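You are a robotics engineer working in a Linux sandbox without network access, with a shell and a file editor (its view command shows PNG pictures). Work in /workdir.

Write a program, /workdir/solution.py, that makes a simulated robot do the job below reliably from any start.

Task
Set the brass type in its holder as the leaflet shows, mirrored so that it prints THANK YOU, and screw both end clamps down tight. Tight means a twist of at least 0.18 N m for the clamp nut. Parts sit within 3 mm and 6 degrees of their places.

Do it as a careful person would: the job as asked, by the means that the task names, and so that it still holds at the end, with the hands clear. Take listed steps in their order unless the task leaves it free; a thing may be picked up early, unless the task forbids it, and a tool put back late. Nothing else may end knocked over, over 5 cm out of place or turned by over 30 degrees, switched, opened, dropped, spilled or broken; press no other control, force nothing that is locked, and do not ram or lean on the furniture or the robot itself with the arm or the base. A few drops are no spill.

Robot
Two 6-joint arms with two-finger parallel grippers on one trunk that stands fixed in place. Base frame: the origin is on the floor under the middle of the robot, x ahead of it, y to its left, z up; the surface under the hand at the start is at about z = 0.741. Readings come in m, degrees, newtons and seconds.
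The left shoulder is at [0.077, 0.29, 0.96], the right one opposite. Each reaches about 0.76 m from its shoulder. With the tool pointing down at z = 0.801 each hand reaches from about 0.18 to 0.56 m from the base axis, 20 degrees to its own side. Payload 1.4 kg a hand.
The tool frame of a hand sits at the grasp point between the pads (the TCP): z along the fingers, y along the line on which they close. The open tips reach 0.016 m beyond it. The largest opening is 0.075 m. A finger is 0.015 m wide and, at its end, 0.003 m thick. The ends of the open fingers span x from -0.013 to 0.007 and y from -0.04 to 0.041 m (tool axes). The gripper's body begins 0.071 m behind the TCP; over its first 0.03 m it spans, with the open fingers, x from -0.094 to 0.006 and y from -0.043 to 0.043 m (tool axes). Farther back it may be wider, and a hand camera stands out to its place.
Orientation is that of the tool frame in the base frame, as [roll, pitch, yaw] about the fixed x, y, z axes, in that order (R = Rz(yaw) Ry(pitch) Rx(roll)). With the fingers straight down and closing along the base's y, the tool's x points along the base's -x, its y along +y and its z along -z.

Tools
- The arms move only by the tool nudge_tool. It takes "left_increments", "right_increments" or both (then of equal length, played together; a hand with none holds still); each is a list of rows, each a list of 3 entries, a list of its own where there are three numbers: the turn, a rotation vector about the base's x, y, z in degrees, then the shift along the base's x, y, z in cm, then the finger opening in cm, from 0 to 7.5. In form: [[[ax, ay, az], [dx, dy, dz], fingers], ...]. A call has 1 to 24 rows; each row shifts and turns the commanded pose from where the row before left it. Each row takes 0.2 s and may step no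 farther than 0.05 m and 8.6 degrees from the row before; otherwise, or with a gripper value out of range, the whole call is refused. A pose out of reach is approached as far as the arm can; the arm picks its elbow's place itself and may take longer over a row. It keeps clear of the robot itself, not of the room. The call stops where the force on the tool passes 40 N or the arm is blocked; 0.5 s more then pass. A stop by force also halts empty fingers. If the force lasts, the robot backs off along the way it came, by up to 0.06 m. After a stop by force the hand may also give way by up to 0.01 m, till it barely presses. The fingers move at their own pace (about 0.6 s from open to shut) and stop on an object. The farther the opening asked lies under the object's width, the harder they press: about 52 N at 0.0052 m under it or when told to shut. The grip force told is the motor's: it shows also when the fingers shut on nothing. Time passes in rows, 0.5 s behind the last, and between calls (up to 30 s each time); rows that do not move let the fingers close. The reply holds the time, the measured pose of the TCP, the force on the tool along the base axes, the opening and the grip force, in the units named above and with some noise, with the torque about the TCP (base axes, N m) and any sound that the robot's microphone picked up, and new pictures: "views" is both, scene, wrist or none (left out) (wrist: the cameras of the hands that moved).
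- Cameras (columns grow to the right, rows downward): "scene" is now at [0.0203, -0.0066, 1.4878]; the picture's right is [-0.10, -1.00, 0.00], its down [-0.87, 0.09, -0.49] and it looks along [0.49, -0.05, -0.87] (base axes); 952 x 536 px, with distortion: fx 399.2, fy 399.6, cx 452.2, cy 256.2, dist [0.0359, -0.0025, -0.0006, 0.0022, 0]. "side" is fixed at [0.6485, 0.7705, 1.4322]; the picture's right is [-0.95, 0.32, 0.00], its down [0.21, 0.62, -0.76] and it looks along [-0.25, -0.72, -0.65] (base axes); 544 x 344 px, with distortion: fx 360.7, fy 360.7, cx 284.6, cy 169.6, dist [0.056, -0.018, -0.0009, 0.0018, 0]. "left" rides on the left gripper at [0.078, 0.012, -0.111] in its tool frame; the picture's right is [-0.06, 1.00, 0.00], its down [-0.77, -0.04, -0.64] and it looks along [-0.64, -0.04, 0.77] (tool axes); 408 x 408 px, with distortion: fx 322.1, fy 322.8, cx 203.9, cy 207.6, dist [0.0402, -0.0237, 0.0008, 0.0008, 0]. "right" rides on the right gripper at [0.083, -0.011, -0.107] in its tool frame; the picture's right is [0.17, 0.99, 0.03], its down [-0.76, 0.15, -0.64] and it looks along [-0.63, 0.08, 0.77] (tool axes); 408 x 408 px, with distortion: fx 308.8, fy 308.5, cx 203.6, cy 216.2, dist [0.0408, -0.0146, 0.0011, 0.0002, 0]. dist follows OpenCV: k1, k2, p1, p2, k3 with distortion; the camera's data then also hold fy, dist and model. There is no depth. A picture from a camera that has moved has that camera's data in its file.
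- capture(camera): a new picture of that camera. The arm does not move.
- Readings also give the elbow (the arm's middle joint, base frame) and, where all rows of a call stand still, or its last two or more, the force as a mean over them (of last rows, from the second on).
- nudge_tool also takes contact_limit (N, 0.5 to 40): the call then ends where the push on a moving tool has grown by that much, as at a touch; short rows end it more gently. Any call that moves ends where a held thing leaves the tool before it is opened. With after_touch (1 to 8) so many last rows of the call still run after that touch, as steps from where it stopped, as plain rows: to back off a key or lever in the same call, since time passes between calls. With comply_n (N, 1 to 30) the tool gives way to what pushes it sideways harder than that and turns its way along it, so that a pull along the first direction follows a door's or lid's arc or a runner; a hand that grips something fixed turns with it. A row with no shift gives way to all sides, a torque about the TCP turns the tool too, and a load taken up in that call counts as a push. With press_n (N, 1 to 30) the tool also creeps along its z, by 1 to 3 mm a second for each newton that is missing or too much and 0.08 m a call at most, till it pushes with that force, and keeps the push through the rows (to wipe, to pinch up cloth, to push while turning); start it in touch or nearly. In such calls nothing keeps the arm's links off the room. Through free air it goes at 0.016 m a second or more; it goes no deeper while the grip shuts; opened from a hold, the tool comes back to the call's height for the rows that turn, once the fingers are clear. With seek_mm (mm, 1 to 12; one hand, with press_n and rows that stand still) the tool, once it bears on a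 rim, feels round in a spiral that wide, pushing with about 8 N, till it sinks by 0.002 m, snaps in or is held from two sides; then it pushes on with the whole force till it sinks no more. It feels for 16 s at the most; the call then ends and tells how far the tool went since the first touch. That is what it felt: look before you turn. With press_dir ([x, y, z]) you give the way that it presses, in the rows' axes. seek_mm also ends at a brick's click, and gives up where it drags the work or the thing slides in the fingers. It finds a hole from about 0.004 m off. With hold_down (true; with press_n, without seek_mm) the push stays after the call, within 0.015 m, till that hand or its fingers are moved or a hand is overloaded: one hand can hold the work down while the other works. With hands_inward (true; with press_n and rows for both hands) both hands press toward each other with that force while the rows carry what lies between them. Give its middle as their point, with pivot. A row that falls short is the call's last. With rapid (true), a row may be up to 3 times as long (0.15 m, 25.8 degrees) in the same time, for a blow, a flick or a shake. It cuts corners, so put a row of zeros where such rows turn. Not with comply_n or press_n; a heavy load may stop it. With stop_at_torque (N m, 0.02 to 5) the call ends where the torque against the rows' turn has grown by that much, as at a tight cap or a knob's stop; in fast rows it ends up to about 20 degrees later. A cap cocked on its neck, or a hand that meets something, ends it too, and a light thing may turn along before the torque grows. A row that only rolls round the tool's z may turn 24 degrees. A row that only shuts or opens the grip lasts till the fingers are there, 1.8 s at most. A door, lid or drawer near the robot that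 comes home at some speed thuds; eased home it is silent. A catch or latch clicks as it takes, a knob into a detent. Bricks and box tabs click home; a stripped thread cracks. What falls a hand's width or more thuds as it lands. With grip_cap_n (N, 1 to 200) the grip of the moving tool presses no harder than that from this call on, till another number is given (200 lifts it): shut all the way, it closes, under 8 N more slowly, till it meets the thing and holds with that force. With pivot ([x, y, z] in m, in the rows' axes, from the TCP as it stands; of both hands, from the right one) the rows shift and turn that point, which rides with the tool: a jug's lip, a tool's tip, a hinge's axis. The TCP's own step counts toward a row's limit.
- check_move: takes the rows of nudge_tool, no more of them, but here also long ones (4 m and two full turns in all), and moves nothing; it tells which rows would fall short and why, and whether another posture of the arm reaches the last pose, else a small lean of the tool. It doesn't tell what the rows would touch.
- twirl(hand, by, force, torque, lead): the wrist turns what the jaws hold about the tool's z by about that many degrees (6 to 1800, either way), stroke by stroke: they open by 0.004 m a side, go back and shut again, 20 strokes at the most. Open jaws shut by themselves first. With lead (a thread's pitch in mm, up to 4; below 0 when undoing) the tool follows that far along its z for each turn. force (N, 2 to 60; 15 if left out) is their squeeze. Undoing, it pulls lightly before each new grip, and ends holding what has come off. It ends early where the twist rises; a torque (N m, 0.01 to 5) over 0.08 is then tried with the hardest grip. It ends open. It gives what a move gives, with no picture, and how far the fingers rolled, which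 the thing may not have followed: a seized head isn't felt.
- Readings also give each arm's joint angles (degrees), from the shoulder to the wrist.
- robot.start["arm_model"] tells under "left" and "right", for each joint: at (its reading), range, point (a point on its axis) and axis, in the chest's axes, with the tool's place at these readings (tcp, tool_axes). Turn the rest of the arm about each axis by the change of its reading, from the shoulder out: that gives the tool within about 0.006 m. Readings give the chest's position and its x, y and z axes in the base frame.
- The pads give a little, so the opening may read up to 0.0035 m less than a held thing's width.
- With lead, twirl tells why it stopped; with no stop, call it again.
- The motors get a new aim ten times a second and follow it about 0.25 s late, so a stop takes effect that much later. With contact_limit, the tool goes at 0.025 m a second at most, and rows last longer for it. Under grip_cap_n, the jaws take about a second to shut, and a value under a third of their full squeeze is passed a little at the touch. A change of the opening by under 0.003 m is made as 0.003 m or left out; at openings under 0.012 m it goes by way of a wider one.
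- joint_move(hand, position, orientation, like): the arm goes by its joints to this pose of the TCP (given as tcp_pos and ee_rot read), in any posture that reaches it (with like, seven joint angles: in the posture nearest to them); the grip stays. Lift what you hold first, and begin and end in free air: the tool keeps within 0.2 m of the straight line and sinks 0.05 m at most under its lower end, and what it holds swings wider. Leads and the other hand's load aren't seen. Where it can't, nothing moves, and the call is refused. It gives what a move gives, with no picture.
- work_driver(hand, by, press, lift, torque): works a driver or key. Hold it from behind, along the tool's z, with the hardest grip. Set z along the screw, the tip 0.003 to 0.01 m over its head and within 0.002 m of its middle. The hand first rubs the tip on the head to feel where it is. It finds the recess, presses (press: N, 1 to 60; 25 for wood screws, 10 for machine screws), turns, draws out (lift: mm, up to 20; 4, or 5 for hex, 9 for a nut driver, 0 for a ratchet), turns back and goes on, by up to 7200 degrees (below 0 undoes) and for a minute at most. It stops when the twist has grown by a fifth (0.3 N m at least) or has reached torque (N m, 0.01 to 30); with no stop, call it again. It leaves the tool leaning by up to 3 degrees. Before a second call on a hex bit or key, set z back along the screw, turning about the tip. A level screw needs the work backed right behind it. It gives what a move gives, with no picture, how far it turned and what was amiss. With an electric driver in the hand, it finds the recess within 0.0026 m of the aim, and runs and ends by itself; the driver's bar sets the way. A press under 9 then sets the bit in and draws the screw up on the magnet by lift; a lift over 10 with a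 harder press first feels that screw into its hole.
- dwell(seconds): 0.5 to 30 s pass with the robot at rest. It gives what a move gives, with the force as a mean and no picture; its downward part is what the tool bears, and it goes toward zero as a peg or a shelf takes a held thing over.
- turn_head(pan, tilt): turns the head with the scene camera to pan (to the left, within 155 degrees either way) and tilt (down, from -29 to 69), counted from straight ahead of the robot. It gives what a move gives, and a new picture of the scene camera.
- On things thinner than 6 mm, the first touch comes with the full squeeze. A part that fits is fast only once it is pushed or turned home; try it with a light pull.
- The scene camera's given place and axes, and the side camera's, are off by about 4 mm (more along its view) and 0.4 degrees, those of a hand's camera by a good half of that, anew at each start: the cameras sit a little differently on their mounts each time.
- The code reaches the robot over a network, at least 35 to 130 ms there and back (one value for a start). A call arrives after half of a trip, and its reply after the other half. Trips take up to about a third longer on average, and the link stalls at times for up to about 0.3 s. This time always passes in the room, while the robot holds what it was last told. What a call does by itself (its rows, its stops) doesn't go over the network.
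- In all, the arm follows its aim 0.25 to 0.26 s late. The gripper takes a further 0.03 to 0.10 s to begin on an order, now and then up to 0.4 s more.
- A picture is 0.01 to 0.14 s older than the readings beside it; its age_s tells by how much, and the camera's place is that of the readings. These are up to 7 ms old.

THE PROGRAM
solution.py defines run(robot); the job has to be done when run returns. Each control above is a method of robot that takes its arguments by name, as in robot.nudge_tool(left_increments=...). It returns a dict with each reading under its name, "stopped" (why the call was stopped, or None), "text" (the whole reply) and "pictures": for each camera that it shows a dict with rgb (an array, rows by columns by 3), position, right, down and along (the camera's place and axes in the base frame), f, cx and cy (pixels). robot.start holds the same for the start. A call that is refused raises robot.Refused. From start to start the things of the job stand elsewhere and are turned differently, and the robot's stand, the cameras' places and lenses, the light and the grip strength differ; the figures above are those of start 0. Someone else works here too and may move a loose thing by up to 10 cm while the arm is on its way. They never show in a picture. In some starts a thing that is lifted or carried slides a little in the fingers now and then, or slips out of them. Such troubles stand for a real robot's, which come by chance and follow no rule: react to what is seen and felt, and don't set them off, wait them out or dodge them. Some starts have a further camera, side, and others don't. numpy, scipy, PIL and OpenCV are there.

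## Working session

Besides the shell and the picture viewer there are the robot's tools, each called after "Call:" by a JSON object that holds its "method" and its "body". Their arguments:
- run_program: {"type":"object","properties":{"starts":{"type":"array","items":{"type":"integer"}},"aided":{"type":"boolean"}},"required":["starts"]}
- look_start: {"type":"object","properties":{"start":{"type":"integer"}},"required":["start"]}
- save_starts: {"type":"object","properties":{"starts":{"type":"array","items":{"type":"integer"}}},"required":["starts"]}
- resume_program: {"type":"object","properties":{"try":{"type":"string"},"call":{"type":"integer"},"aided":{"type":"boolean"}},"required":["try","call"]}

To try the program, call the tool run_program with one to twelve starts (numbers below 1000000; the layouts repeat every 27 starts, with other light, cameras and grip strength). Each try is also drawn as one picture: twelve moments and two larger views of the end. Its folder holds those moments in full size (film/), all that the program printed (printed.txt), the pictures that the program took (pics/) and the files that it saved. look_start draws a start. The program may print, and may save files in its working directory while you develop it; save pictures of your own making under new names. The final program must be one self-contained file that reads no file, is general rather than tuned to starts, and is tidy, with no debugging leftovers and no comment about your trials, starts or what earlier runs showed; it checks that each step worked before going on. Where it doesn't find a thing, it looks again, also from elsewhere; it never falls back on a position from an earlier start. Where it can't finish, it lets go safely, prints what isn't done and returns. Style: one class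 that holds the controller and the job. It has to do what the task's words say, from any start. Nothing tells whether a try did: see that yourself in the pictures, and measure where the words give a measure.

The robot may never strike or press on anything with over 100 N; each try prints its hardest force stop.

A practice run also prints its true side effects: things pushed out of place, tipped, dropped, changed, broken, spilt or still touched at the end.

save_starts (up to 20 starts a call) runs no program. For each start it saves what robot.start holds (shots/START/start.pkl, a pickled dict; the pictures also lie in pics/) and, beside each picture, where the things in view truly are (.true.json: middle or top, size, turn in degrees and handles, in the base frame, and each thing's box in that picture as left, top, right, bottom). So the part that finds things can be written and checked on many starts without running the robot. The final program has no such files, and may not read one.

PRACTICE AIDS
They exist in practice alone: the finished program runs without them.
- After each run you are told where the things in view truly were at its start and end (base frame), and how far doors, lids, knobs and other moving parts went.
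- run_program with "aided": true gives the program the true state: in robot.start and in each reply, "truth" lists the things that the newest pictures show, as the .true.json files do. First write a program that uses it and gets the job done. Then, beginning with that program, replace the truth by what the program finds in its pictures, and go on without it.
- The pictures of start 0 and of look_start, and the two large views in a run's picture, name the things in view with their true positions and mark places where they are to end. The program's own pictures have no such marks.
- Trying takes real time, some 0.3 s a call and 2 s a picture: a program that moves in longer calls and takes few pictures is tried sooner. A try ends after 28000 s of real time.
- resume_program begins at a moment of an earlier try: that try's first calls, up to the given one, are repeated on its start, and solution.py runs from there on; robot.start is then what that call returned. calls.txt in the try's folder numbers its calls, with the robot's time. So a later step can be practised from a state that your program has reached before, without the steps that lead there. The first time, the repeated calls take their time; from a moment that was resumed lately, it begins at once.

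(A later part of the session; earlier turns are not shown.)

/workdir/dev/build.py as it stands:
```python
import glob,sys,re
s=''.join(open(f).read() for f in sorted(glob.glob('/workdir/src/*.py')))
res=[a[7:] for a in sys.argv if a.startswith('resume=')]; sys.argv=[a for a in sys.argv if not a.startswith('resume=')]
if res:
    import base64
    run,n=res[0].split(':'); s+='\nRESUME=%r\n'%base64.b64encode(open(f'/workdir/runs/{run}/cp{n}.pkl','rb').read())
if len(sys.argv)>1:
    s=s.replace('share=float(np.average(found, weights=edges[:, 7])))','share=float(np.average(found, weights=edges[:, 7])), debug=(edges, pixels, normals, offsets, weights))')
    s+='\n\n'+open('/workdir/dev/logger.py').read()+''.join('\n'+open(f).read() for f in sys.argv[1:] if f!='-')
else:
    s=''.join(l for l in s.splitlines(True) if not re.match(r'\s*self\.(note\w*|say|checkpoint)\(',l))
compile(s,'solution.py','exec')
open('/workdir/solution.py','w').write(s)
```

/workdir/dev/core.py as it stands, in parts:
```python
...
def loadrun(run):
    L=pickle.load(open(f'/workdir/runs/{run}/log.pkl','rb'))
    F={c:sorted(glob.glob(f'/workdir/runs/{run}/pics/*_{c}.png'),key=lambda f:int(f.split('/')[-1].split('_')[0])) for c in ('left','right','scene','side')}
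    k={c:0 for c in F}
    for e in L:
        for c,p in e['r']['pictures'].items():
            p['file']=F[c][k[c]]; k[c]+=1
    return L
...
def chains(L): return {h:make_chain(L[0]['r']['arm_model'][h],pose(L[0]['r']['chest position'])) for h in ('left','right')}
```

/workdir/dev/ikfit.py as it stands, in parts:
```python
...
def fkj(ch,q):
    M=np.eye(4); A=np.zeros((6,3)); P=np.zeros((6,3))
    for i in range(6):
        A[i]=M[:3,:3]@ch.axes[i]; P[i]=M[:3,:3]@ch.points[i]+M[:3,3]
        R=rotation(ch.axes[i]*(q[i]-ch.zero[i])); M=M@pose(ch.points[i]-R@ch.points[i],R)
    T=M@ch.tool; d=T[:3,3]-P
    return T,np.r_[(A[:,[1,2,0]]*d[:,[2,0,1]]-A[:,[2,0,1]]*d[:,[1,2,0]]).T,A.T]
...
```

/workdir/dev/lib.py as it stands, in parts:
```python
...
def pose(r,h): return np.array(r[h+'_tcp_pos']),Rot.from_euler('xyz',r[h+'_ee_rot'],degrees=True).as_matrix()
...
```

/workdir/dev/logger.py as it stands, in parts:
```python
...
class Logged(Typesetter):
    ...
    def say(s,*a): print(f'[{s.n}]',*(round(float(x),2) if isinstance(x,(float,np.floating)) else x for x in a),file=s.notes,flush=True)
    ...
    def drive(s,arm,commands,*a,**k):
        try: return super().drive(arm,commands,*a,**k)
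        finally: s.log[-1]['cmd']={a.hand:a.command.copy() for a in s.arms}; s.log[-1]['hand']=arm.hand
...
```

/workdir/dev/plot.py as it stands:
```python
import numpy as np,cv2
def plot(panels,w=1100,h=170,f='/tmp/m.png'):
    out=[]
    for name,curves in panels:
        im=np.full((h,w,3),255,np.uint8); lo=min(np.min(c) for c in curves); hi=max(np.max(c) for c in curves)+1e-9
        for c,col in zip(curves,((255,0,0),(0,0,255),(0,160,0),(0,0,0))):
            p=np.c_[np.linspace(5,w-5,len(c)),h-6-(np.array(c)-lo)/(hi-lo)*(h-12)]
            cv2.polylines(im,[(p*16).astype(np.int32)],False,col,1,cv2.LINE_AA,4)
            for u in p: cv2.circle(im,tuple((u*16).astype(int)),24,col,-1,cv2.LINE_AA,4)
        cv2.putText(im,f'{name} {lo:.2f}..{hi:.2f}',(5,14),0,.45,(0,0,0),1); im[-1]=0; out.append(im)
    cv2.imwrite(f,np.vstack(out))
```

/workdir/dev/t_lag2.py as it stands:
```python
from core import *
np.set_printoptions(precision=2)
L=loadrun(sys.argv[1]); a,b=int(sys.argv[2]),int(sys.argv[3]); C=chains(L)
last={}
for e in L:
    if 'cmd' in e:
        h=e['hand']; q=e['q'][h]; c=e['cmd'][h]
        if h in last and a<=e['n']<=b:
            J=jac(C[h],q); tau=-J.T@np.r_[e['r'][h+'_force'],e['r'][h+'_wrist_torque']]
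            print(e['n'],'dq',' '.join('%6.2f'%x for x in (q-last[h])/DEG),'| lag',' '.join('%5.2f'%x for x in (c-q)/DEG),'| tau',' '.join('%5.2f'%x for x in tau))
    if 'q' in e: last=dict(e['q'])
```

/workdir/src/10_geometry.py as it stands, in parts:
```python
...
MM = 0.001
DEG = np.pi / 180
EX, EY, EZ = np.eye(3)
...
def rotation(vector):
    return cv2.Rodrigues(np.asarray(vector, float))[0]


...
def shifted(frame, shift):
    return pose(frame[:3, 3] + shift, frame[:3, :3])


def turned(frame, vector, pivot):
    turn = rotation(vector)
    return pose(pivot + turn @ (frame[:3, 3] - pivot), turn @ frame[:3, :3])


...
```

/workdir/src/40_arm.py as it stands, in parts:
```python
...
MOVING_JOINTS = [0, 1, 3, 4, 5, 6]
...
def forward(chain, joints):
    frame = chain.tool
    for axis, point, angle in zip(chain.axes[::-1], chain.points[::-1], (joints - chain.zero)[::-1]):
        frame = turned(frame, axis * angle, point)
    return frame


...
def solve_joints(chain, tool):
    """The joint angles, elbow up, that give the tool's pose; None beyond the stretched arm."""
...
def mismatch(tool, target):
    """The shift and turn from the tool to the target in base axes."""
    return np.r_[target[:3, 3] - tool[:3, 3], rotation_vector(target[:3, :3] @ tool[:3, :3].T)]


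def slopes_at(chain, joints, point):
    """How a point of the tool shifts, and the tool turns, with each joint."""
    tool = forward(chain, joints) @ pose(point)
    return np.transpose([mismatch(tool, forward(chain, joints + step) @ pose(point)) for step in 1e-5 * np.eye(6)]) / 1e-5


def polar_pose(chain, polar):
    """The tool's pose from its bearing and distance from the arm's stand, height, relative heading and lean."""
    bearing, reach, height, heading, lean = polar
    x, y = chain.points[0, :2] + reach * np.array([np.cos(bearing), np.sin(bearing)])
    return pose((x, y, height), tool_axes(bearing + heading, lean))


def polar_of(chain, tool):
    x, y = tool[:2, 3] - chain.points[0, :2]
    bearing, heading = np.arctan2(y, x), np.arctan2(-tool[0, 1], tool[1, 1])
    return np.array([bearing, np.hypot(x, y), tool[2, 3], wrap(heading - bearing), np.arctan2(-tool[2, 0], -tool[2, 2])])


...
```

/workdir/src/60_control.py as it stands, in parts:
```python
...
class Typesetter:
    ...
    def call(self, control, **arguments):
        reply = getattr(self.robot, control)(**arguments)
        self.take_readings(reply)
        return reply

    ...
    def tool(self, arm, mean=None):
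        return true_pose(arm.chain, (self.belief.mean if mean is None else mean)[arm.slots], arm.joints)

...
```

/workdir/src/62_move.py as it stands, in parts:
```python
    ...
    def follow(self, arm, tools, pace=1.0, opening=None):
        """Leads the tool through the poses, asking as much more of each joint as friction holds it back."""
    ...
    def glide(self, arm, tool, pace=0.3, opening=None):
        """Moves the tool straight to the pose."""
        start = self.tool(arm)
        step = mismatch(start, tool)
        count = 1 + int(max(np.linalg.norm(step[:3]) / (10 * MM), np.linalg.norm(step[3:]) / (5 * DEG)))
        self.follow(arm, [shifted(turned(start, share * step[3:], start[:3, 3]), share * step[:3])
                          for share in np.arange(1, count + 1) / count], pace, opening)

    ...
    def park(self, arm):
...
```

```bash
cd /workdir && sed -n '/MOVE/,$p' runs/018_start2/notes.txt; tail -3 runs/018_start2/calls.txt | cut -c1-150
```

```text
[52] MOVE clamp right 180.0 15.0 0.0 True 0.46
[57]     fit track clamp 0.94 85 [-1.3  0.4 -2.   0.1  0.1 -0.3]
[59]     fit track clamp 0.98 86 [-1.5 -0.2 -2.4  0.6  0.2 -0. ]
[61]   grasp error [-0.9  0.6 -0.2 -0.  -0.4 -0. ]
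[62]   width 20.2 20.7
[63]     fit grip 0.94 50 [-1.7  0.  -1.4  0.1  0.1  0.2]
[63]   moved by closing [-0.   0.7  0.  -0.4  0.  -0. ]
[64] CHECKPOINT holding clamp
[68]     fit grip 0.98 50 [-0.3 -0.  -0.3  0.1  0.1 -0. ]
[68]     fit holder 0.94 142 [-0.3  1.1  0.2 -0.4  0.  -0. ]
[68] CHECKPOINT above
[70]     fit grip 0.94 50 [-0.2 -0.  -0.2  0.1  0.1 -0. ]
[70]     fit holder 0.95 107 [-0.3  0.3  0.1 -0.4  0.1  0. ]
[80] settled [ 2.2 -0.7 21.3 -0.8  0.2 -0.1]
[81] landed [ 2.7  1.6 17.  -0.2 -0.  -0.1] [-3.6 -2.5  4.2]
[82] stir 1.25 [ 2.7  1.6 17.1 -0.2 -0.1 -0.1] [-2.5 -2.2  4.2]
[83] stir 1.5 [ 2.6  1.8 17.3 -0.1 -0.1 -0.1] [ 2.5 -0.3  3.8]
[84] stir 1.75 [ 2.7  1.5 17.1 -0.1 -0.1 -0.1] [-1.8 -0.3  4.2]
[85] stir 2.0 [ 2.6  1.4 16.9 -0.2 -0.1 -0.1] [-9.3 -3.3  3.7]
[86] stir 2.25 [ 2.6  1.4 17.1 -0.2 -0.3 -0. ] [-1.5 -1.8  3.8]
[87] stir 2.5 [ 2.7  1.6 17.3  0.  -0.3 -0.1] [4.2 0.4 5.6]
[88] stir 2.75 [ 2.7  1.6 17.1  0.  -0.3 -0.1] [-0.7  0.   3.4]
[89] stir 3.0 [ 2.7  1.5 16.8 -0.2 -0.4 -0. ] [-5.5 -1.4  2.7]
[90] stir 3.25 [ 2.4  1.7 17.3 -0.2 -0.4  0. ] [ 0.  -1.   4.2]
[91] stir 3.5 [ 2.4  1.9 17.5  0.2 -0.3 -0. ] [4.3 2.6 4.5]
[92] stir 3.75 [ 2.5  1.6 17.   0.2 -0.3  0.1] [-2.6 -0.5  4. ]
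[93] stir 4.0 [ 2.3  1.8 17.  -0.4 -0.5  0.1] [-7.  -3.   4.3]
[94] stir 4.25 [ 2.1  1.9 17.5 -0.4 -0.6 -0. ] [ 0.7 -1.5  3.9]
[95] stir 4.5 [ 2.3  2.  17.5  0.5 -0.4  0. ] [4.9 0.5 4.4]
[96] stir 4.75 [ 2.4  1.9 17.2  0.6 -0.4  0.4] [-4.5 -1.4  3.3]
[97] stir 5.0 [ 2.4  1.9 17.1 -0.4 -0.7  0.3] [-6.1 -2.3  2.2]
[98] stir 5.25 [ 1.8  2.  17.4 -0.4 -0.7 -0. ] [1.2 0.5 4. ]
[99] stir 5.5 [ 2.1  2.1 17.3  0.7 -0.5 -0. ] [5.6 0.9 6.3]
[100] stir 5.75 [ 2.   2.  17.2  0.7 -0.5  0.5] [-1.9  0.3  3.5]
[101] stir 6.0 [ 2.   1.9 17.2 -0.3 -0.8  0.4] [-5.9 -2.5  3.9]
[102] stir 6.25 [ 1.4  2.4 17.7 -0.3 -0.8 -0.1] [5.2 0.2 5.4]
[103] stir 6.5 [ 1.5  2.4 17.4  1.  -0.4  0. ] [5.9 2.1 4.8]
[104] stir 6.75 [ 2.3  1.9 17.   0.8 -0.1  0.7] [-7.5 -0.7  1.7]
[105] stir 7.0 [ 2.1  2.6 16.9 -0.7 -0.7  0.4] [-9.7 -2.6  4.3]
[106] stir 7.25 [ 0.9  2.7 17.5 -0.5 -0.9 -0.1] [ 3.9 -1.4  5. ]
[107] stir 7.5 [ 1.3  2.5 17.5  1.2 -0.4  0. ] [4.5 0.9 3.9]
[108] stir 7.75 [ 1.9  2.3 17.2  0.9  0.1  0.8] [-4.3  0.7  2.1]
[109] stir 8.0 [ 1.7  2.8 17.  -0.7 -0.4  0.5] [-7.7 -1.9  3.4]
[110] stir 8.25 [ 1.   3.1 17.5 -0.5 -1.1 -0.2] [ 6.3 -0.3  4.8]
[111] stir 8.5 [ 1.1  2.8 17.9  1.5 -0.4 -0. ] [8.  2.1 3.2]
[112] stir 8.75 [ 1.7  2.6 17.2  0.9  0.3  0.9] [-9.5 -1.5  3.6]
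[113] stir 9.0 [ 1.   4.5 17.2 -0.8 -0.2  0.5] [-6.2 -1.4  3.7]
[114] stir 9.25 [-0.   4.4 17.8 -0.1 -1.2 -0.2] [ 6.1 -0.3  4.8]
[115] stir 9.5 [ 0.3  4.  17.8  2.1 -0.5  0.1] [6.3 1.3 3.1]
[116] stir 9.75 [ 3.7  2.6 17.4  1.   0.2  0.8] [-3.4  0.3  1.9]
[117] stir 10.0 [ 1.9  6.9 17.1 -0.6 -0.2  0.3] [-7.  -2.8  3.6]
[118] stir 10.25 [ 0.9  7.  17.6  0.3 -1.5 -0.4] [ 5.5 -1.4  6.9]
[119] stir 10.5 [ 0.8  6.3 18.1  2.7 -0.6  0.1] [9.2 2.  1.5]
[120] stir 10.75 [ 5.6  3.  17.4  1.2 -0.   0.8] [-3.2 -0.4  1.2]
[121] stir 11.0 [ 3.3  8.6 17.4 -0.5 -0.4  0.3] [-6.8 -2.4  2.7]
[123]     fit grip 0.98 49 [-0.2 -0.  -0.3  0.2  0.2  0.1]
[123]     fit holder 0.90 116 [-0.   0.8  0.2 -0.4 -0.  -0.1]
[123] after [ 3.5  8.2 17.6  0.7 -0.2  0.2]
[125]     fit grip 0.94 49 [-0.1 -0.  -0.2  0.2  0.1  0. ]
[125]     fit holder 0.90 110 [-1.1 -0.3 -0.6 -0.4  0.1  0.1]
[125] down [ 2.9  8.1 16.9  1.3 -0.2 -0.4]
[129]     fit holder 0.93 240 [-0.1  0.6  1.1 -0.6  0.2 -0. ]
[129]     fit track clamp 0.46 81 [ 5.4  3.  -3.9  0.   0.8  0.6]
[129] CHECKPOINT clamp set
127 176.7 s nudge_tool
128 178.7 s nudge_tool
129 178.7 s capture
```

```bash
cd /workdir/dev && python3 t_lag2.py 018_start2 66 81
```

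```text
66 dq   4.94  13.05 -22.18  18.11  -9.31 -51.88 | lag  0.47  0.74 -1.23  0.66 -0.34 -0.46 | tau  0.14 -1.39 -2.35 -1.45 -0.10 -0.25
67 dq   0.12   2.41   1.61  -4.12   0.02  -0.34 | lag  0.34  0.61  0.35 -0.60 -0.30 -0.21 | tau  0.18  0.19  0.25  0.12 -0.08  0.02
69 dq  -0.41   1.40   0.25  -1.31  -0.02  -0.17 | lag -0.53  0.41  0.17 -0.61 -0.28 -0.09 | tau -0.78  0.68  0.70  0.25  0.28 -0.04
71 dq  -0.06  -0.19  -0.21  -0.15  -0.02   0.09 | lag -0.53 -0.97 -0.66 -0.52 -0.26 -0.06 | tau -0.40 -1.13 -1.21 -0.57  0.11 -0.07
72 dq   0.00   0.00   0.00   0.00   0.00   0.00 | lag -0.53 -0.97 -0.66 -0.67 -0.26 -0.06 | tau -0.10 -1.34 -1.15 -0.43 -0.02 -0.04
73 dq   0.00   0.00   0.00   0.00   0.00   0.00 | lag -0.53 -0.97 -0.66 -0.81 -0.26 -0.06 | tau -0.27 -1.52 -1.45 -0.59  0.08 -0.11
74 dq   0.00   0.15  -0.21  -0.64   0.03   0.01 | lag -0.53 -1.12 -0.45 -0.31 -0.29 -0.07 | tau -0.17 -0.65 -0.18  0.11  0.00  0.08
75 dq  -0.02  -0.08   0.07   0.42  -0.03  -0.05 | lag -0.52 -1.03 -0.52  0.74 -0.25 -0.02 | tau  0.01 -0.68  0.27  0.58 -0.04  0.19
76 dq  -0.07  -0.07   0.10   0.59   0.00  -0.04 | lag -0.45 -0.97 -0.62  0.41 -0.25  0.01 | tau -0.08 -1.12 -0.71 -0.08 -0.00 -0.03
77 dq  -0.02   0.09  -0.31  -0.18  -0.08  -0.11 | lag -0.42 -1.06 -0.30 -0.63 -0.50  0.12 | tau -0.04 -1.33 -1.67 -0.91 -0.01 -0.19
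78 dq   0.00  -0.13   0.05   0.61  -0.07   0.20 | lag -0.42 -0.92 -0.36  0.02 -0.58 -0.08 | tau -0.17 -0.98  0.52  0.95  0.06  0.15
79 dq  -0.01   0.08  -0.08  -0.52  -0.04  -0.01 | lag -0.41 -1.00 -0.28 -0.33 -0.61 -0.06 | tau -0.39 -1.53 -1.68 -0.79  0.08 -0.16
80 dq   0.00  -0.04  -0.05   0.81  -0.25   0.02 | lag -0.41 -0.96 -0.24 -0.21 -0.42 -0.09 | tau -0.31 -1.53 -1.23 -0.34  0.05 -0.05
81 dq   0.02   0.29   0.57  -1.44   0.41   0.03 | lag  0.61  0.98  0.50 -1.05  0.44 -0.11 | tau  0.60  1.04 -0.53 -1.00 -0.16 -0.21
```

```bash
cd /workdir && cat > dev/e5.py <<'E'
class E5(Logged):
    def work(s):
        arm=s.arms[1]
        for a in s.arms: s.park(a)
        base=polar_pose(arm.chain,(0*DEG,.40,0.86,0*DEG,10*DEG))
        s.follow(arm,[base]); Z=[[0,0,0],[0,0,0],7.5]
        def go(tag,*rows):
            r=s.call('nudge_tool',right_increments=[[list(x[:3]),[v/10 for v in x[3:]],7.5] for x in rows]+[Z]*8)
            s.say(tag,r['right_mean force'],np.array(r['right_joint angles'])[[1,3,4,5,6]],np.array(r['right_tcp_pos'])*1e3)
        go('-',(0,)*6)
        for k in range(14): go('z',(0,0,0,0,0,.25))
        for k in range(14): go('p',(0,.1,0,0,0,0))
        for k in range(8): go('k',(0,0,0,0,0,1.5),(0,0,0,0,0,-1.5))
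        for k in range(14): go('P',(0,-.1,0,0,0,0))
JOB=E5
E
python3 dev/build.py dev/e5.py
```

```text
(no output)
```

Call:
{"method": "run_program", "body": {"starts": [2], "aided": true}}

```text
start 2: the program ran to its end; ended at 127 s after 54 calls; force stops 0; side effects: none; picture: runs/019_start2/film.png
truly, at the start (base frame, m): letter t type middle [0.328, -0.044, 0.753], turned 154.0 degrees; letter h type middle [0.581, 0.067, 0.753], turned 82.0 degrees; letter a type middle [0.425, -0.025, 0.753], turned -116.0 degrees; letter n type middle [0.61, -0.333, 0.753], turned -32.0 degrees; letter k type middle [0.437, -0.252, 0.753], turned -79.0 degrees; heart type middle [0.556, -0.146, 0.753], turned 53.0 degrees; letter y type middle [0.403, 0.05, 0.753], turned -108.0 degrees; letter o type middle [0.335, 0.004, 0.753], turned 135.0 degrees; letter u type middle [0.625, -0.171, 0.753], turned 36.0 degrees; end clamp middle [0.348, -0.296, 0.747], turned 103.0 degrees; end clamp middle [0.505, 0.29, 0.747], turned 108.0 degrees; clamp nut middle [0.607, -0.396, 0.747], turned 67.0 degrees; clamp nut middle [0.529, -0.283, 0.747], turned -168.0 degrees
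truly, at the end (base frame, m): letter t type middle [0.328, -0.044, 0.753], turned 154.0 degrees; letter h type middle [0.581, 0.067, 0.753], turned 82.0 degrees; letter a type middle [0.425, -0.025, 0.753], turned -116.0 degrees; letter n type middle [0.61, -0.333, 0.753], turned -32.0 degrees; letter k type middle [0.437, -0.252, 0.753], turned -79.0 degrees; heart type middle [0.556, -0.146, 0.753], turned 53.0 degrees; letter y type middle [0.403, 0.05, 0.753], turned -108.0 degrees; letter o type middle [0.335, 0.004, 0.753], turned 135.0 degrees; letter u type middle [0.625, -0.171, 0.753], turned 36.0 degrees; end clamp middle [0.348, -0.296, 0.747], turned 103.0 degrees; end clamp middle [0.505, 0.29, 0.747], turned 108.0 degrees; clamp nut middle [0.607, -0.396, 0.747], turned 67.0 degrees; clamp nut middle [0.529, -0.283, 0.747], turned -168.0 degrees; proof card middle [0.767, -0.226, 0.848], turned -94.0 degrees; glitter jar middle [0.753, -0.578, 0.769], turned -87.0 degrees
calls 54 pics 4 t 127 real 65 cpu 0
```

```bash
cd /workdir && cat runs/019_start2/notes.txt | tr -d '[],'
```

```text
4 - -1.42 -0.77 1.19 32.3 89.  48.7 89.4  0.1  460.1 -297.1  862.7
5 z -1.58 -0.82 1.24 32.3 89.  48.7 89.4  0.1  460.1 -297.1  862.7
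6 z -1.66 -0.76 1.14 32.3 89.  48.7 89.4  0.1  460.1 -297.1  862.7
7 z 0.45 -0.44 1.61 32.3 89.  48.7 89.4  0.1  460.1 -297.2  862.8
8 z 0.15 -0.42 1.57 32.3 89.  48.7 89.4  0.1  460.1 -297.2  862.8
9 z 0.19 -0.61 1.61 32.3 89.  48.7 89.4  0.1  460.1 -297.2  862.7
10 z 0.37 -0.63 1.49 32.3 89.  48.7 89.4  0.1  460.1 -297.2  862.7
11 z 0.06 -0.43 1.43 32.3 89.  48.7 89.4  0.1  460.1 -297.2  862.7
12 z -0.18 -0.64 1.22 32.3 89.  48.7 89.4  0.1  460.1 -296.7  862.8
13 z -0.19 -0.47 1.18 32.3 89.  48.7 89.4  0.1  460.1 -296.7  862.8
14 z -0.1 -0.6 1.19 32.3 89.  48.7 89.4  0.1  460.1 -296.7  862.8
15 z -0.2 -0.4 1.22 32.3 89.  48.7 89.4  0.1  460.1 -296.7  862.8
16 z -0.41 -0.41 1.05 32.3 89.  48.7 89.4  0.1  460.1 -296.7  862.8
17 z -0.44 -0.47 1.26 32.3 89.  48.7 89.4  0.1  460.1 -296.7  862.8
18 z -0.67 -0.44 0.66 32.3 89.  48.7 89.4  0.1  460.1 -296.7  862.8
19 p -0.83 -0.6 0.69 32.3 89.  48.7 89.4  0.1  460.1 -296.7  862.8
20 p -0.68 -0.77 0.84 32.3 89.  48.7 89.4  0.1  460.1 -296.7  862.8
21 p -0.66 -0.3 0.64 32.3 89.  48.7 89.4  0.1  460.1 -296.7  862.8
22 p -4.35 -0.53 -0.13 32.4 89.  49.  89.4  0.1  458.8 -296.9  862.3
23 p -4.09 -0.43 -0.11 32.4 89.  49.  89.4  0.1  458.9 -296.9  862.3
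24 p -3.98 -0.22 0.12 32.4 89.  49.  89.4  0.1  458.9 -296.9  862.3
25 p -5.49 -0.29 -0.5 32.7 88.8 49.4 89.4  0.1  457.8 -296.8  861.6
26 p -5.23 -0.24 -0.38 32.7 88.8 49.4 89.4  0.1  457.8 -296.8  861.6
27 p -5.09 -0.61 -0.56 32.7 88.8 49.4 89.4  0.1  457.8 -296.8  861.6
28 p -5.1 -0.38 -0.44 32.7 88.8 49.4 89.4  0.1  457.8 -296.8  861.6
29 p -5.35 -0.4 -0.61 33.2 88.2 49.9 89.4  0.1  457.7 -296.8  860.4
30 p -5.02 -0.33 -0.48 33.2 88.2 49.9 89.4  0.1  457.7 -296.8  860.4
31 p -4.92 -0.3 -0.41 33.2 88.2 49.9 89.4  0.1  457.7 -296.8  860.4
32 p -4.84 -0.24 -0.46 33.2 88.2 49.9 89.4  0.1  457.7 -296.8  860.4
33 k -4.49 -0.06 -0.17 33.2 88.  50.1 89.4  0.1  458.1 -296.9  860.9
34 k -4.17 -0.35 -0.23 33.2 87.9 50.2 89.4  0.1  457.7 -296.9  861.2
35 k -4.06 -0.57 -0.22 33.2 87.9 50.2 89.4  0.1  457.7 -296.9  861.2
36 k -2.36 -0.32 0.29 33.3 87.8 50.4 89.4  0.1  457.9 -296.9  861.5
37 k -2.96 -0.27 0.18 33.3 87.8 50.4 89.4  0.1  457.9 -296.9  861.6
38 k -4.38 -0.29 0.21 33.3 87.7 50.4 89.4  0.1  458.  -297.   861.5
39 k -2.27 -0.17 0.21 33.3 87.7 50.4 89.4  0.1  458.1 -296.9  861.6
40 k -2.81 -0.21 0.24 33.3 87.7 50.4 89.4  0.1  458.1 -296.9  861.6
41 P -2.72 -0.27 0.23 33.3 87.7 50.4 89.4  0.1  458.1 -296.9  861.6
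42 P -2.79 -0.42 0.09 33.3 87.7 50.4 89.4  0.1  458.1 -296.9  861.6
43 P -3.0 -0.37 0.26 33.3 87.7 50.4 89.4  0.1  458.1 -296.9  861.6
44 P -2.87 -0.3 -0.01 33.3 87.7 50.4 89.4  0.1  458.1 -296.9  861.6
45 P 1.32 -0.13 1.06 33.3 87.7 50.2 89.4  0.1  459.3 -296.9  861.6
46 P 1.14 -0.28 0.98 33.3 87.7 50.2 89.4  0.1  459.3 -296.9  861.6
47 P 1.25 -0.4 0.81 33.3 87.7 50.2 89.4  0.1  459.3 -296.9  861.6
48 P 2.88 -0.25 0.89 33.3 87.9 49.9 89.4  0.1  459.1 -296.7  860.6
49 P 2.24 -0.44 0.97 33.3 87.9 49.9 89.4  0.1  459.1 -296.7  860.6
50 P 2.4 -0.29 1.07 33.3 87.9 49.9 89.4  0.1  459.1 -296.7  860.6
51 P 2.31 -0.31 0.93 33.3 87.9 49.9 89.4  0.1  459.1 -296.7  860.6
52 P 3.63 -0.35 0.24 33.3 88.9 49.  89.4  0.1  457.5 -296.8  856.8
53 P 3.54 -0.44 0.2 33.3 88.9 49.  89.4  0.1  457.5 -296.8  856.8
54 P 3.45 -0.41 0.12 33.3 88.9 49.  89.4  0.1  457.5 -296.8  856.8
```

```bash
cd /workdir/dev && cat > ikfit2.py <<'E'
from ikfit import *
def load(run,last=999):
    L=loadrun(run); h='right'; ch=chains(L)[h]; D=[]; C=None
    for e in L[3:last]:
        if e['name']!='nudge_tool': continue
        if C is None:
            C=forward(ch,e['cmd'][h])
            for r in e['kw'][h+'_increments'][::-1]: C=pose(C[:3,3]-np.array(r[1])/100,rotation(-np.array(r[0])*DEG)@C[:3,:3])
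            qc=solve_joints(ch,C)
        rows=[]
        for r in e['kw'][h+'_increments']:
            C=pose(C[:3,3]+np.array(r[1])/100,rotation(np.array(r[0])*DEG)@C[:3,:3]); qn=solve_joints(ch,C); rows.append((qn-qc,fkj(ch,qn)[1],qn)); qc=qn
        q=np.array(e['r'][h+'_joint angles'])[MOVING_JOINTS]*DEG
        D.append((rows,(qc-q)/DEG,q/DEG))
    return D
def simv(D,P):
    tp,tr,lam,w,al,mode=P.T; n=len(P); r=np.zeros((n,6)); W=np.c_[np.ones((n,3)),w,w,w]; out=[]
    for rows,_,_ in D:
        J=rows[-1][1]; Jw=J*W[:,:,None]; H=Jw.transpose(0,2,1)@Jw; G=al[:,None,None]*np.linalg.solve(H+lam[:,None,None]**2*np.eye(6),H)
        for dq,_,_ in rows:
            r+=dq; idx=np.arange(n)
            for it in range(40):
                e=r[idx]@J.T; a=np.linalg.norm(e[:,:3],axis=1)/tp[idx]; b=np.linalg.norm(e[:,3:],axis=1)/tr[idx]
                idx=idx[np.where(mode[idx]==0,np.maximum(a,b),np.where(mode[idx]==1,np.hypot(a,b),a+b))>1]
                if not len(idx): break
                r[idx]-=np.einsum('nij,nj->ni',G[idx],r[idx])
        out.append(r/DEG)
    return np.array(out)
def score(D,R):
    lag=np.array([d[1] for d in D]); Q=np.array([d[2] for d in D]); d=np.r_[np.zeros((1,6)),np.diff(Q,axis=0)]; S=0; N=0
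    for j in (1,2,3,5):
        for sg in (1,-1):
            m=sg*d[:,j]>.15
            if m.sum()>1: S=S+(lag[m,j,None]-R[m,:,j]).var(0)*m.sum(); N+=m.sum()-1
    return np.sqrt(S/N)
if __name__=='__main__':
    DD=[load('015_start2'),load('019_start2'),load('016_start2',24),load('014_start2',40),load('014_start5',40)]
    P=np.array([(1e-6,1e-5,1e-4,1,1,0)]+list(itertools.product((.5e-3,1e-3,1.5e-3,2e-3,3e-3),(.005,.00873,.01,.012,.015,.01745,.02),(.01,.03,.05,.07,.1,.15,.22),(.1,.2,.3,.5,1),(.5,.8,1),(0,1,2))))
    S=np.array([score(D,simv(D,P)) for D in DD]).T
    np.set_printoptions(precision=4); print(S[0])
    for k in np.argsort((S**2).sum(1))[:6]: print(P[k],S[k])
    for c in range(5): k=S[:,c].argmin(); print(c,P[k],S[k])
E
time python3 ikfit2.py
```

```text
[0.1435 0.1684 0.3479 0.3094 0.2854]
[0.002 0.005 0.07  1.    0.8   0.   ] [0.1718 0.1307 0.2548 0.2404 0.2508]
[0.0015 0.005  0.1    0.5    0.5    1.    ] [0.1389 0.2148 0.2518 0.236  0.2485]
[0.002 0.005 0.07  0.3   0.8   0.   ] [0.1715 0.1738 0.2388 0.2355 0.2824]
[0.0015 0.005  0.07   0.3    0.5    0.    ] [0.1522 0.2177 0.2474 0.2328 0.258 ]
[0.0015 0.005  0.07   0.5    0.5    1.    ] [0.1481 0.2248 0.2571 0.2338 0.2453]
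[0.0015 0.005  0.1    0.3    0.5    1.    ] [0.1397 0.2309 0.2332 0.2461 0.2575]
0 [0.0015 0.005  0.05   0.1    0.8    2.    ] [0.1133 0.2431 0.2449 0.2558 0.2535]
1 [0.003 0.005 0.03  0.5   0.8   0.   ] [0.2547 0.114  0.2604 0.244  0.2711]
2 [0.002  0.0175 0.1    1.     1.     2.    ] [0.2025 0.3156 0.2134 0.2382 0.263 ]
3 [0.003 0.015 0.03  0.2   0.5   2.   ] [0.263  0.372  0.2922 0.2099 0.2882]
4 [0.002 0.012 0.03  0.2   0.8   2.   ] [0.1952 0.421  0.2843 0.2604 0.2308]
real	0m10.143s
user	0m10.126s
sys	0m0.200s
```

```bash
cd /workdir/dev && cat > ikfit3.py <<'E'
from ikfit2 import *
from plot import plot
out=[]
for run in ('015_start2','017_start2','019_start2','016_start2'):
    D=load(run); lag=np.array([d[1] for d in D]); e=np.array([d[0][-1][1]@d[1] for d in D])
    out.append((run+' pitch err, J6 lag',[lag[:,1:4].sum(1),lag[:,5]]))
    out.append(('radial, z err mm',[(e[:,0]*.94+e[:,1]*.34)*17.45,e[:,2]*17.45]))
plot(out,h=110)
E
python3 ikfit3.py
```

```text
(no output)
```

View /tmp/m.png

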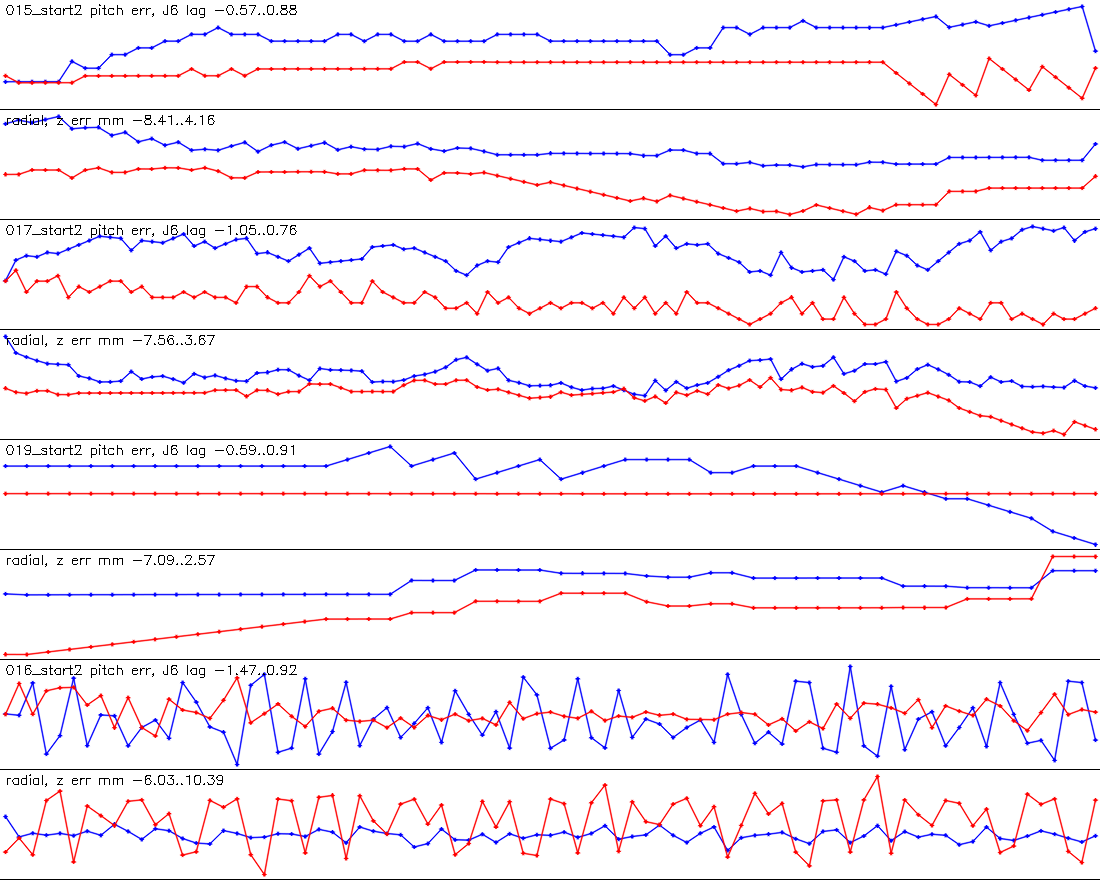

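```bash
cd /workdir && cat > dev/e5.py <<'E'
class E5(Logged):
    def steer(s,arm,tool,point,depth):
        ways=np.sign(arm.command-arm.joints-arm.lag.mean(0)); T=[]
        for k in range(40):
            error=mismatch(s.tool(arm)@pose(point),tool@pose(point)); T.append(-error[:3]*1e3)
            if error[2]>depth: break
            slopes=slopes_at(arm.chain,arm.joints,point)
            drop=np.clip(-error[2]*.5-np.linalg.norm(error[:2]),0.7*MM*(np.linalg.norm(error[:2])<.45*MM or error[2]>MM),2*MM)
            want=np.r_[.7*error[:2],-drop]
            change=np.zeros(6); change[[3,4,1]]=np.linalg.solve(slopes[:3,[3,4,1]],want)
            change[1]=max(change[1],0); change=change.clip(-.4*DEG,.4*DEG)
            flip=(change*ways<-.06*DEG); change+=flip*np.sign(change)*.5*(arm.lag[0]-arm.lag[1]); ways[flip]*=-1
            q=arm.command+change
            s.drive(arm,[arm.command-np.r_[0,.35*DEG,0,0,0,0],q])
        return np.array(T)
    def work(s):
        arm=s.arms[1]; rng=np.random.default_rng(2)
        for a in s.arms: s.park(a)
        for k in range(7):
            b=rng.uniform(0,35)*DEG; base=polar_pose(arm.chain,(b,rng.uniform(.38,.48),0.83,rng.choice([-80,80])*DEG,15*DEG))
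            s.follow(arm,[shifted(base,.04*EZ)]); s.glide(arm,shifted(base,.012*EZ)); s.glide(arm,shifted(base,.004*EZ),.15)
            T=s.steer(arm,base,.02*EZ,.002)@rotation(b*EZ)
            for r in T.T: s.say(' '.join('%4.1f'%x for x in r))
            s.say()
JOB=E5
E
python3 dev/build.py dev/e5.py
```

```text
(no output)
```

Call:
{"method": "run_program", "body": {"starts": [2], "aided": true}}

```text
start 2: the program ran to its end; ended at 125 s after 91 calls; force stops 0; side effects: none; picture: runs/020_start2/film.png
truly, at the start (base frame, m): letter t type middle [0.328, -0.044, 0.753], turned 154.0 degrees; letter h type middle [0.581, 0.067, 0.753], turned 82.0 degrees; letter a type middle [0.425, -0.025, 0.753], turned -116.0 degrees; letter n type middle [0.61, -0.333, 0.753], turned -32.0 degrees; letter k type middle [0.437, -0.252, 0.753], turned -79.0 degrees; heart type middle [0.556, -0.146, 0.753], turned 53.0 degrees; letter y type middle [0.403, 0.05, 0.753], turned -108.0 degrees; letter o type middle [0.335, 0.004, 0.753], turned 135.0 degrees; letter u type middle [0.625, -0.171, 0.753], turned 36.0 degrees; end clamp middle [0.348, -0.296, 0.747], turned 103.0 degrees; end clamp middle [0.505, 0.29, 0.747], turned 108.0 degrees; clamp nut middle [0.607, -0.396, 0.747], turned 67.0 degrees; clamp nut middle [0.529, -0.283, 0.747], turned -168.0 degrees
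truly, at the end (base frame, m): letter t type middle [0.328, -0.044, 0.753], turned 154.0 degrees; letter h type middle [0.581, 0.067, 0.753], turned 82.0 degrees; letter a type middle [0.425, -0.025, 0.753], turned -116.0 degrees; letter n type middle [0.61, -0.333, 0.753], turned -32.0 degrees; letter k type middle [0.437, -0.252, 0.753], turned -79.0 degrees; heart type middle [0.556, -0.146, 0.753], turned 53.0 degrees; letter y type middle [0.403, 0.05, 0.753], turned -108.0 degrees; letter o type middle [0.335, 0.004, 0.753], turned 135.0 degrees; letter u type middle [0.625, -0.171, 0.753], turned 36.0 degrees; end clamp middle [0.348, -0.296, 0.747], turned 103.0 degrees; end clamp middle [0.505, 0.29, 0.747], turned 108.0 degrees; clamp nut middle [0.607, -0.396, 0.747], turned 67.0 degrees; clamp nut middle [0.529, -0.283, 0.747], turned -168.0 degrees; proof card middle [0.767, -0.226, 0.848], turned -94.0 degrees; leaflet middle [0.748, 0.23, 0.874], turned -92.0 degrees
calls 91 pics 4 t 125 real 73 cpu 1
```

```bash
cd /workdir && cat runs/020_start2/notes.txt | cut -d']' -f2
```

```text
  1.2 -0.5 -0.7 -0.4 -1.3 -1.0 -1.5
  0.3  0.3  0.3  0.1  0.3 -0.0  0.2
  7.3  3.2  2.3  0.6 -1.2 -1.6 -3.3

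  0.6  0.2  0.9 -2.5 -1.0  0.6  0.1  0.2 -1.5
 -1.5 -0.3 -0.4  0.5 -0.7  0.1  0.2  0.2  0.1
  7.1  4.0  3.0  1.0 -0.2 -0.3 -0.9 -0.7 -2.1

 -0.2  0.4  0.9 -2.2 -0.8 -0.8  0.4  0.3 -0.1  0.3  0.3  1.5  1.1  0.5 -0.9
  0.8  0.5  0.5 -0.1  0.3  0.3  0.5  0.5  0.3 -0.1 -0.1 -0.3  0.1  0.0  0.3
  6.4  3.6  3.1  0.2  0.2  0.2 -0.1 -0.2 -0.3 -0.2 -0.8 -0.9 -1.0 -1.3 -2.1

  0.1 -1.9 -1.3 -0.9  0.8  0.3  0.3  0.3  1.4 -0.7
 -1.3  0.8  0.5  0.4 -0.3  0.1 -0.3 -0.3 -0.2 -0.2
  6.9  0.9  1.1 -0.1  0.0 -1.1 -1.2 -1.3 -1.3 -2.2

 -0.1 -0.0  0.4  0.7 -0.8 -0.3 -1.0 -0.2 -0.7 -0.7 -1.0
  0.8  0.1  0.1  0.2 -0.2 -0.3  0.1 -0.0  0.1  0.1 -0.1
  4.3  3.9  1.9  1.5  0.1 -0.0 -0.5 -0.2 -1.2 -1.7 -3.1

  1.3 -0.4 -0.7 -0.7  0.2  0.6 -0.2 -0.4 -0.6 -0.6 -0.9  0.5
 -0.0  0.1  0.2  0.2 -0.1  0.0 -0.1 -0.1 -0.1 -0.1  0.1 -0.1
  5.5  3.0  2.3  2.0  1.0  1.1  0.0 -0.1 -1.0 -1.1 -1.8 -3.8

 -0.0  0.8 -1.5 -1.5  0.8 -1.4
 -0.7 -0.5 -0.1 -0.1  0.3 -0.1
  4.7  3.6  0.3 -0.8 -1.6 -2.4
```

```bash
cd /workdir && cat > dev/e5.py <<'E'
class E5(Logged):
    def work(s):
        arm=s.arms[1]
        for a in s.arms: s.park(a)
        base=polar_pose(arm.chain,(0*DEG,.40,0.86,0*DEG,10*DEG))
        s.follow(arm,[base])
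        def go(q,n,kick=2*MM):
            k=solve_joints(arm.chain,shifted(forward(arm.chain,q),kick*EZ)); s.drive(arm,[k,q]*n+[q])
        def pitched(a):
            T=forward(arm.chain,arm.command); return solve_joints(arm.chain,turned(T,a*DEG*EY,T[:3,3]))
        go(pitched(-1.5),1)
        for k in range(24): go(pitched(-.05),1)
        for k in range(24): go(pitched(-.05),4)
        for k in range(24): go(arm.command-np.eye(6)[3]*.05*DEG,1)
        for k in range(24): go(arm.command-np.eye(6)[3]*.05*DEG,4)
JOB=E5
E
python3 dev/build.py dev/e5.py; cat > dev/t_plot.py <<'E'
from ikfit import *
from plot import plot
L=[e for e in loadrun(sys.argv[1])[3:] if 'cmd' in e]
C=np.array([e['cmd']['right'] for e in L])/DEG; Q=np.array([np.array(e['r']['right_joint angles'])[MOVING_JOINTS] for e in L])
Fo=np.array([e['r']['right_force'] for e in L])
plot([(f'J{j+1}',[C[:,j],Q[:,j]]) for j in range(1,4)]+[('lag',(C-Q).T[1:4]),('force',Fo.T)],h=160)
E
```

```text
(no output)
```

Call:
{"method": "run_program", "body": {"starts": [2], "aided": true}}

```text
start 2: the program ran to its end; ended at 176 s after 100 calls; force stops 0; side effects: none; picture: runs/021_start2/film.png
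truly, at the start (base frame, m): letter t type middle [0.328, -0.044, 0.753], turned 154.0 degrees; letter h type middle [0.581, 0.067, 0.753], turned 82.0 degrees; letter a type middle [0.425, -0.025, 0.753], turned -116.0 degrees; letter n type middle [0.61, -0.333, 0.753], turned -32.0 degrees; letter k type middle [0.437, -0.252, 0.753], turned -79.0 degrees; heart type middle [0.556, -0.146, 0.753], turned 53.0 degrees; letter y type middle [0.403, 0.05, 0.753], turned -108.0 degrees; letter o type middle [0.335, 0.004, 0.753], turned 135.0 degrees; letter u type middle [0.625, -0.171, 0.753], turned 36.0 degrees; end clamp middle [0.348, -0.296, 0.747], turned 103.0 degrees; end clamp middle [0.505, 0.29, 0.747], turned 108.0 degrees; clamp nut middle [0.607, -0.396, 0.747], turned 67.0 degrees; clamp nut middle [0.529, -0.283, 0.747], turned -168.0 degrees
truly, at the end (base frame, m): letter t type middle [0.328, -0.044, 0.753], turned 154.0 degrees; letter h type middle [0.581, 0.067, 0.753], turned 82.0 degrees; letter a type middle [0.425, -0.025, 0.753], turned -116.0 degrees; letter n type middle [0.61, -0.333, 0.753], turned -32.0 degrees; letter k type middle [0.437, -0.252, 0.753], turned -79.0 degrees; heart type middle [0.556, -0.146, 0.753], turned 53.0 degrees; letter y type middle [0.403, 0.05, 0.753], turned -108.0 degrees; letter o type middle [0.335, 0.004, 0.753], turned 135.0 degrees; letter u type middle [0.625, -0.171, 0.753], turned 36.0 degrees; end clamp middle [0.348, -0.296, 0.747], turned 103.0 degrees; end clamp middle [0.505, 0.29, 0.747], turned 108.0 degrees; clamp nut middle [0.607, -0.396, 0.747], turned 67.0 degrees; clamp nut middle [0.529, -0.283, 0.747], turned -168.0 degrees; proof card middle [0.767, -0.226, 0.848],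 turned -94.0 degrees; glitter jar middle [0.753, -0.578, 0.769], turned -87.0 degrees
calls 100 pics 4 t 176 real 97 cpu 1
```

```bash
cd /workdir/dev && python3 t_plot.py 021_start2
```

```text
(no output)
```

View /tmp/m.png

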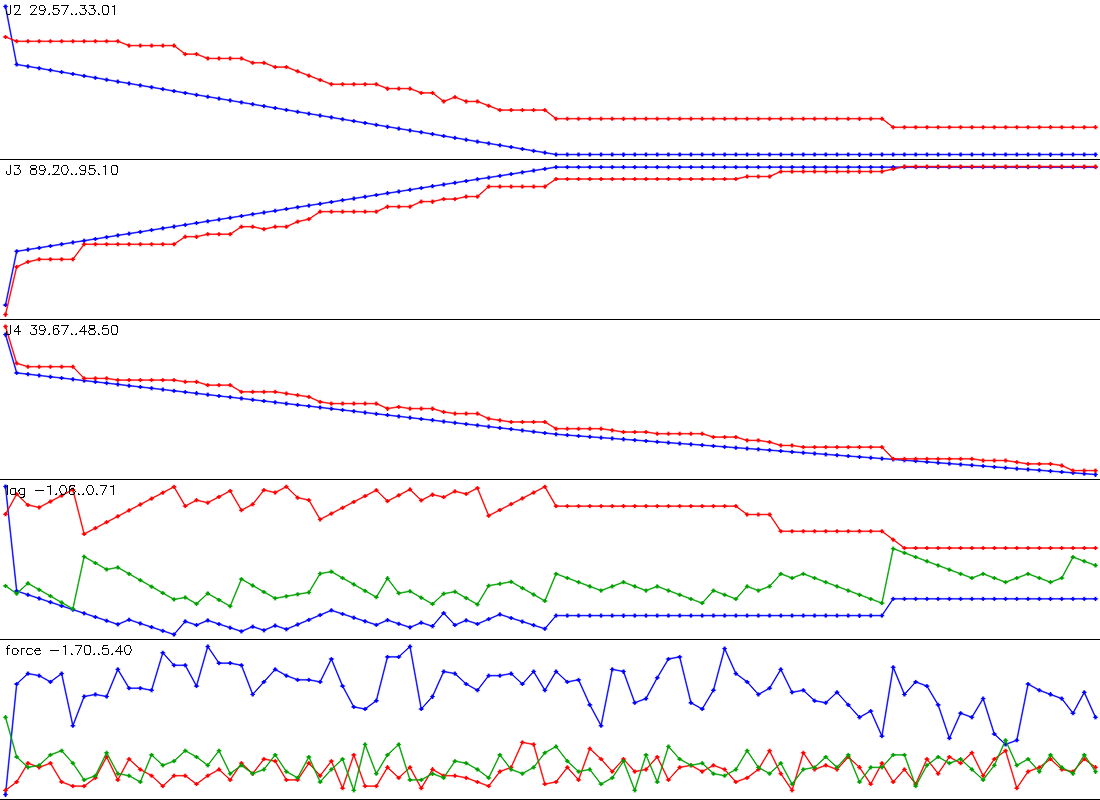

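```bash
cd /workdir && cat > dev/e5.py <<'E'
class E5(Logged):
    def steer(s,arm,tool,point,depth):
        way=np.sign(arm.command-arm.joints-arm.lag.mean(0))[4]; T=[]
        out=rotation(polar_of(arm.chain,tool)[0]*EZ)
        for k in range(40):
            error=mismatch(s.tool(arm)@pose(point),tool@pose(point)); T.append(-error[:3]*1e3)
            if error[2]>depth: break
            e=error[:3]@out; q=arm.command.copy()
            if abs(e[1])>.3*MM:
                d=np.clip(.7*e[1]/(slopes_at(arm.chain,arm.joints,point)[:3,4]@out[:,1]),-.4*DEG,.4*DEG)
                if d*way<0: way=-way; d+=way*.3*DEG
                q[4]+=d
            g=solve_joints(arm.chain,shifted(forward(arm.chain,q),out@[np.clip(.6*e[0],-.6*MM,.5*MM),0,-1.4*MM]))
            s.drive(arm,[g,g])
        return np.array(T)
    def work(s):
        arm=s.arms[1]; rng=np.random.default_rng(2)
        for a in s.arms: s.park(a)
        for k in range(8):
            b=rng.uniform(0,35)*DEG; r=rng.uniform(.38,.52); base=polar_pose(arm.chain,(b,r,0.81,rng.choice([-80,80])*DEG,15*DEG))
            s.follow(arm,[shifted(base,.05*EZ)]); s.glide(arm,shifted(base,.011*EZ))
            T=s.steer(arm,base,.02*EZ,.002)@rotation(b*EZ)
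            for x in T.T: s.say(' '.join('%4.1f'%x for x in x))
            s.say(r)
JOB=E5
E
python3 dev/build.py dev/e5.py
```

```text
(no output)
```

Call:
{"method": "run_program", "body": {"starts": [2], "aided": true}}

```text
start 2: the program ran to its end; ended at 134 s after 101 calls; force stops 0; side effects: none; picture: runs/022_start2/film.png
truly, at the start (base frame, m): letter t type middle [0.328, -0.044, 0.753], turned 154.0 degrees; letter h type middle [0.581, 0.067, 0.753], turned 82.0 degrees; letter a type middle [0.425, -0.025, 0.753], turned -116.0 degrees; letter n type middle [0.61, -0.333, 0.753], turned -32.0 degrees; letter k type middle [0.437, -0.252, 0.753], turned -79.0 degrees; heart type middle [0.556, -0.146, 0.753], turned 53.0 degrees; letter y type middle [0.403, 0.05, 0.753], turned -108.0 degrees; letter o type middle [0.335, 0.004, 0.753], turned 135.0 degrees; letter u type middle [0.625, -0.171, 0.753], turned 36.0 degrees; end clamp middle [0.348, -0.296, 0.747], turned 103.0 degrees; end clamp middle [0.505, 0.29, 0.747], turned 108.0 degrees; clamp nut middle [0.607, -0.396, 0.747], turned 67.0 degrees; clamp nut middle [0.529, -0.283, 0.747], turned -168.0 degrees
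truly, at the end (base frame, m): letter t type middle [0.328, -0.044, 0.753], turned 154.0 degrees; letter h type middle [0.581, 0.067, 0.753], turned 82.0 degrees; letter a type middle [0.425, -0.025, 0.753], turned -116.0 degrees; letter n type middle [0.61, -0.333, 0.753], turned -32.0 degrees; letter k type middle [0.437, -0.252, 0.753], turned -79.0 degrees; heart type middle [0.556, -0.146, 0.753], turned 53.0 degrees; letter y type middle [0.403, 0.05, 0.753], turned -108.0 degrees; letter o type middle [0.335, 0.004, 0.753], turned 135.0 degrees; letter u type middle [0.625, -0.171, 0.753], turned 36.0 degrees; end clamp middle [0.348, -0.296, 0.747], turned 103.0 degrees; end clamp middle [0.505, 0.29, 0.747], turned 108.0 degrees; clamp nut middle [0.607, -0.396, 0.747], turned 67.0 degrees; clamp nut middle [0.529, -0.283, 0.747], turned -168.0 degrees; proof card middle [0.767, -0.226, 0.848], turned -94.0 degrees
calls 101 pics 4 t 134 real 71 cpu 1
```

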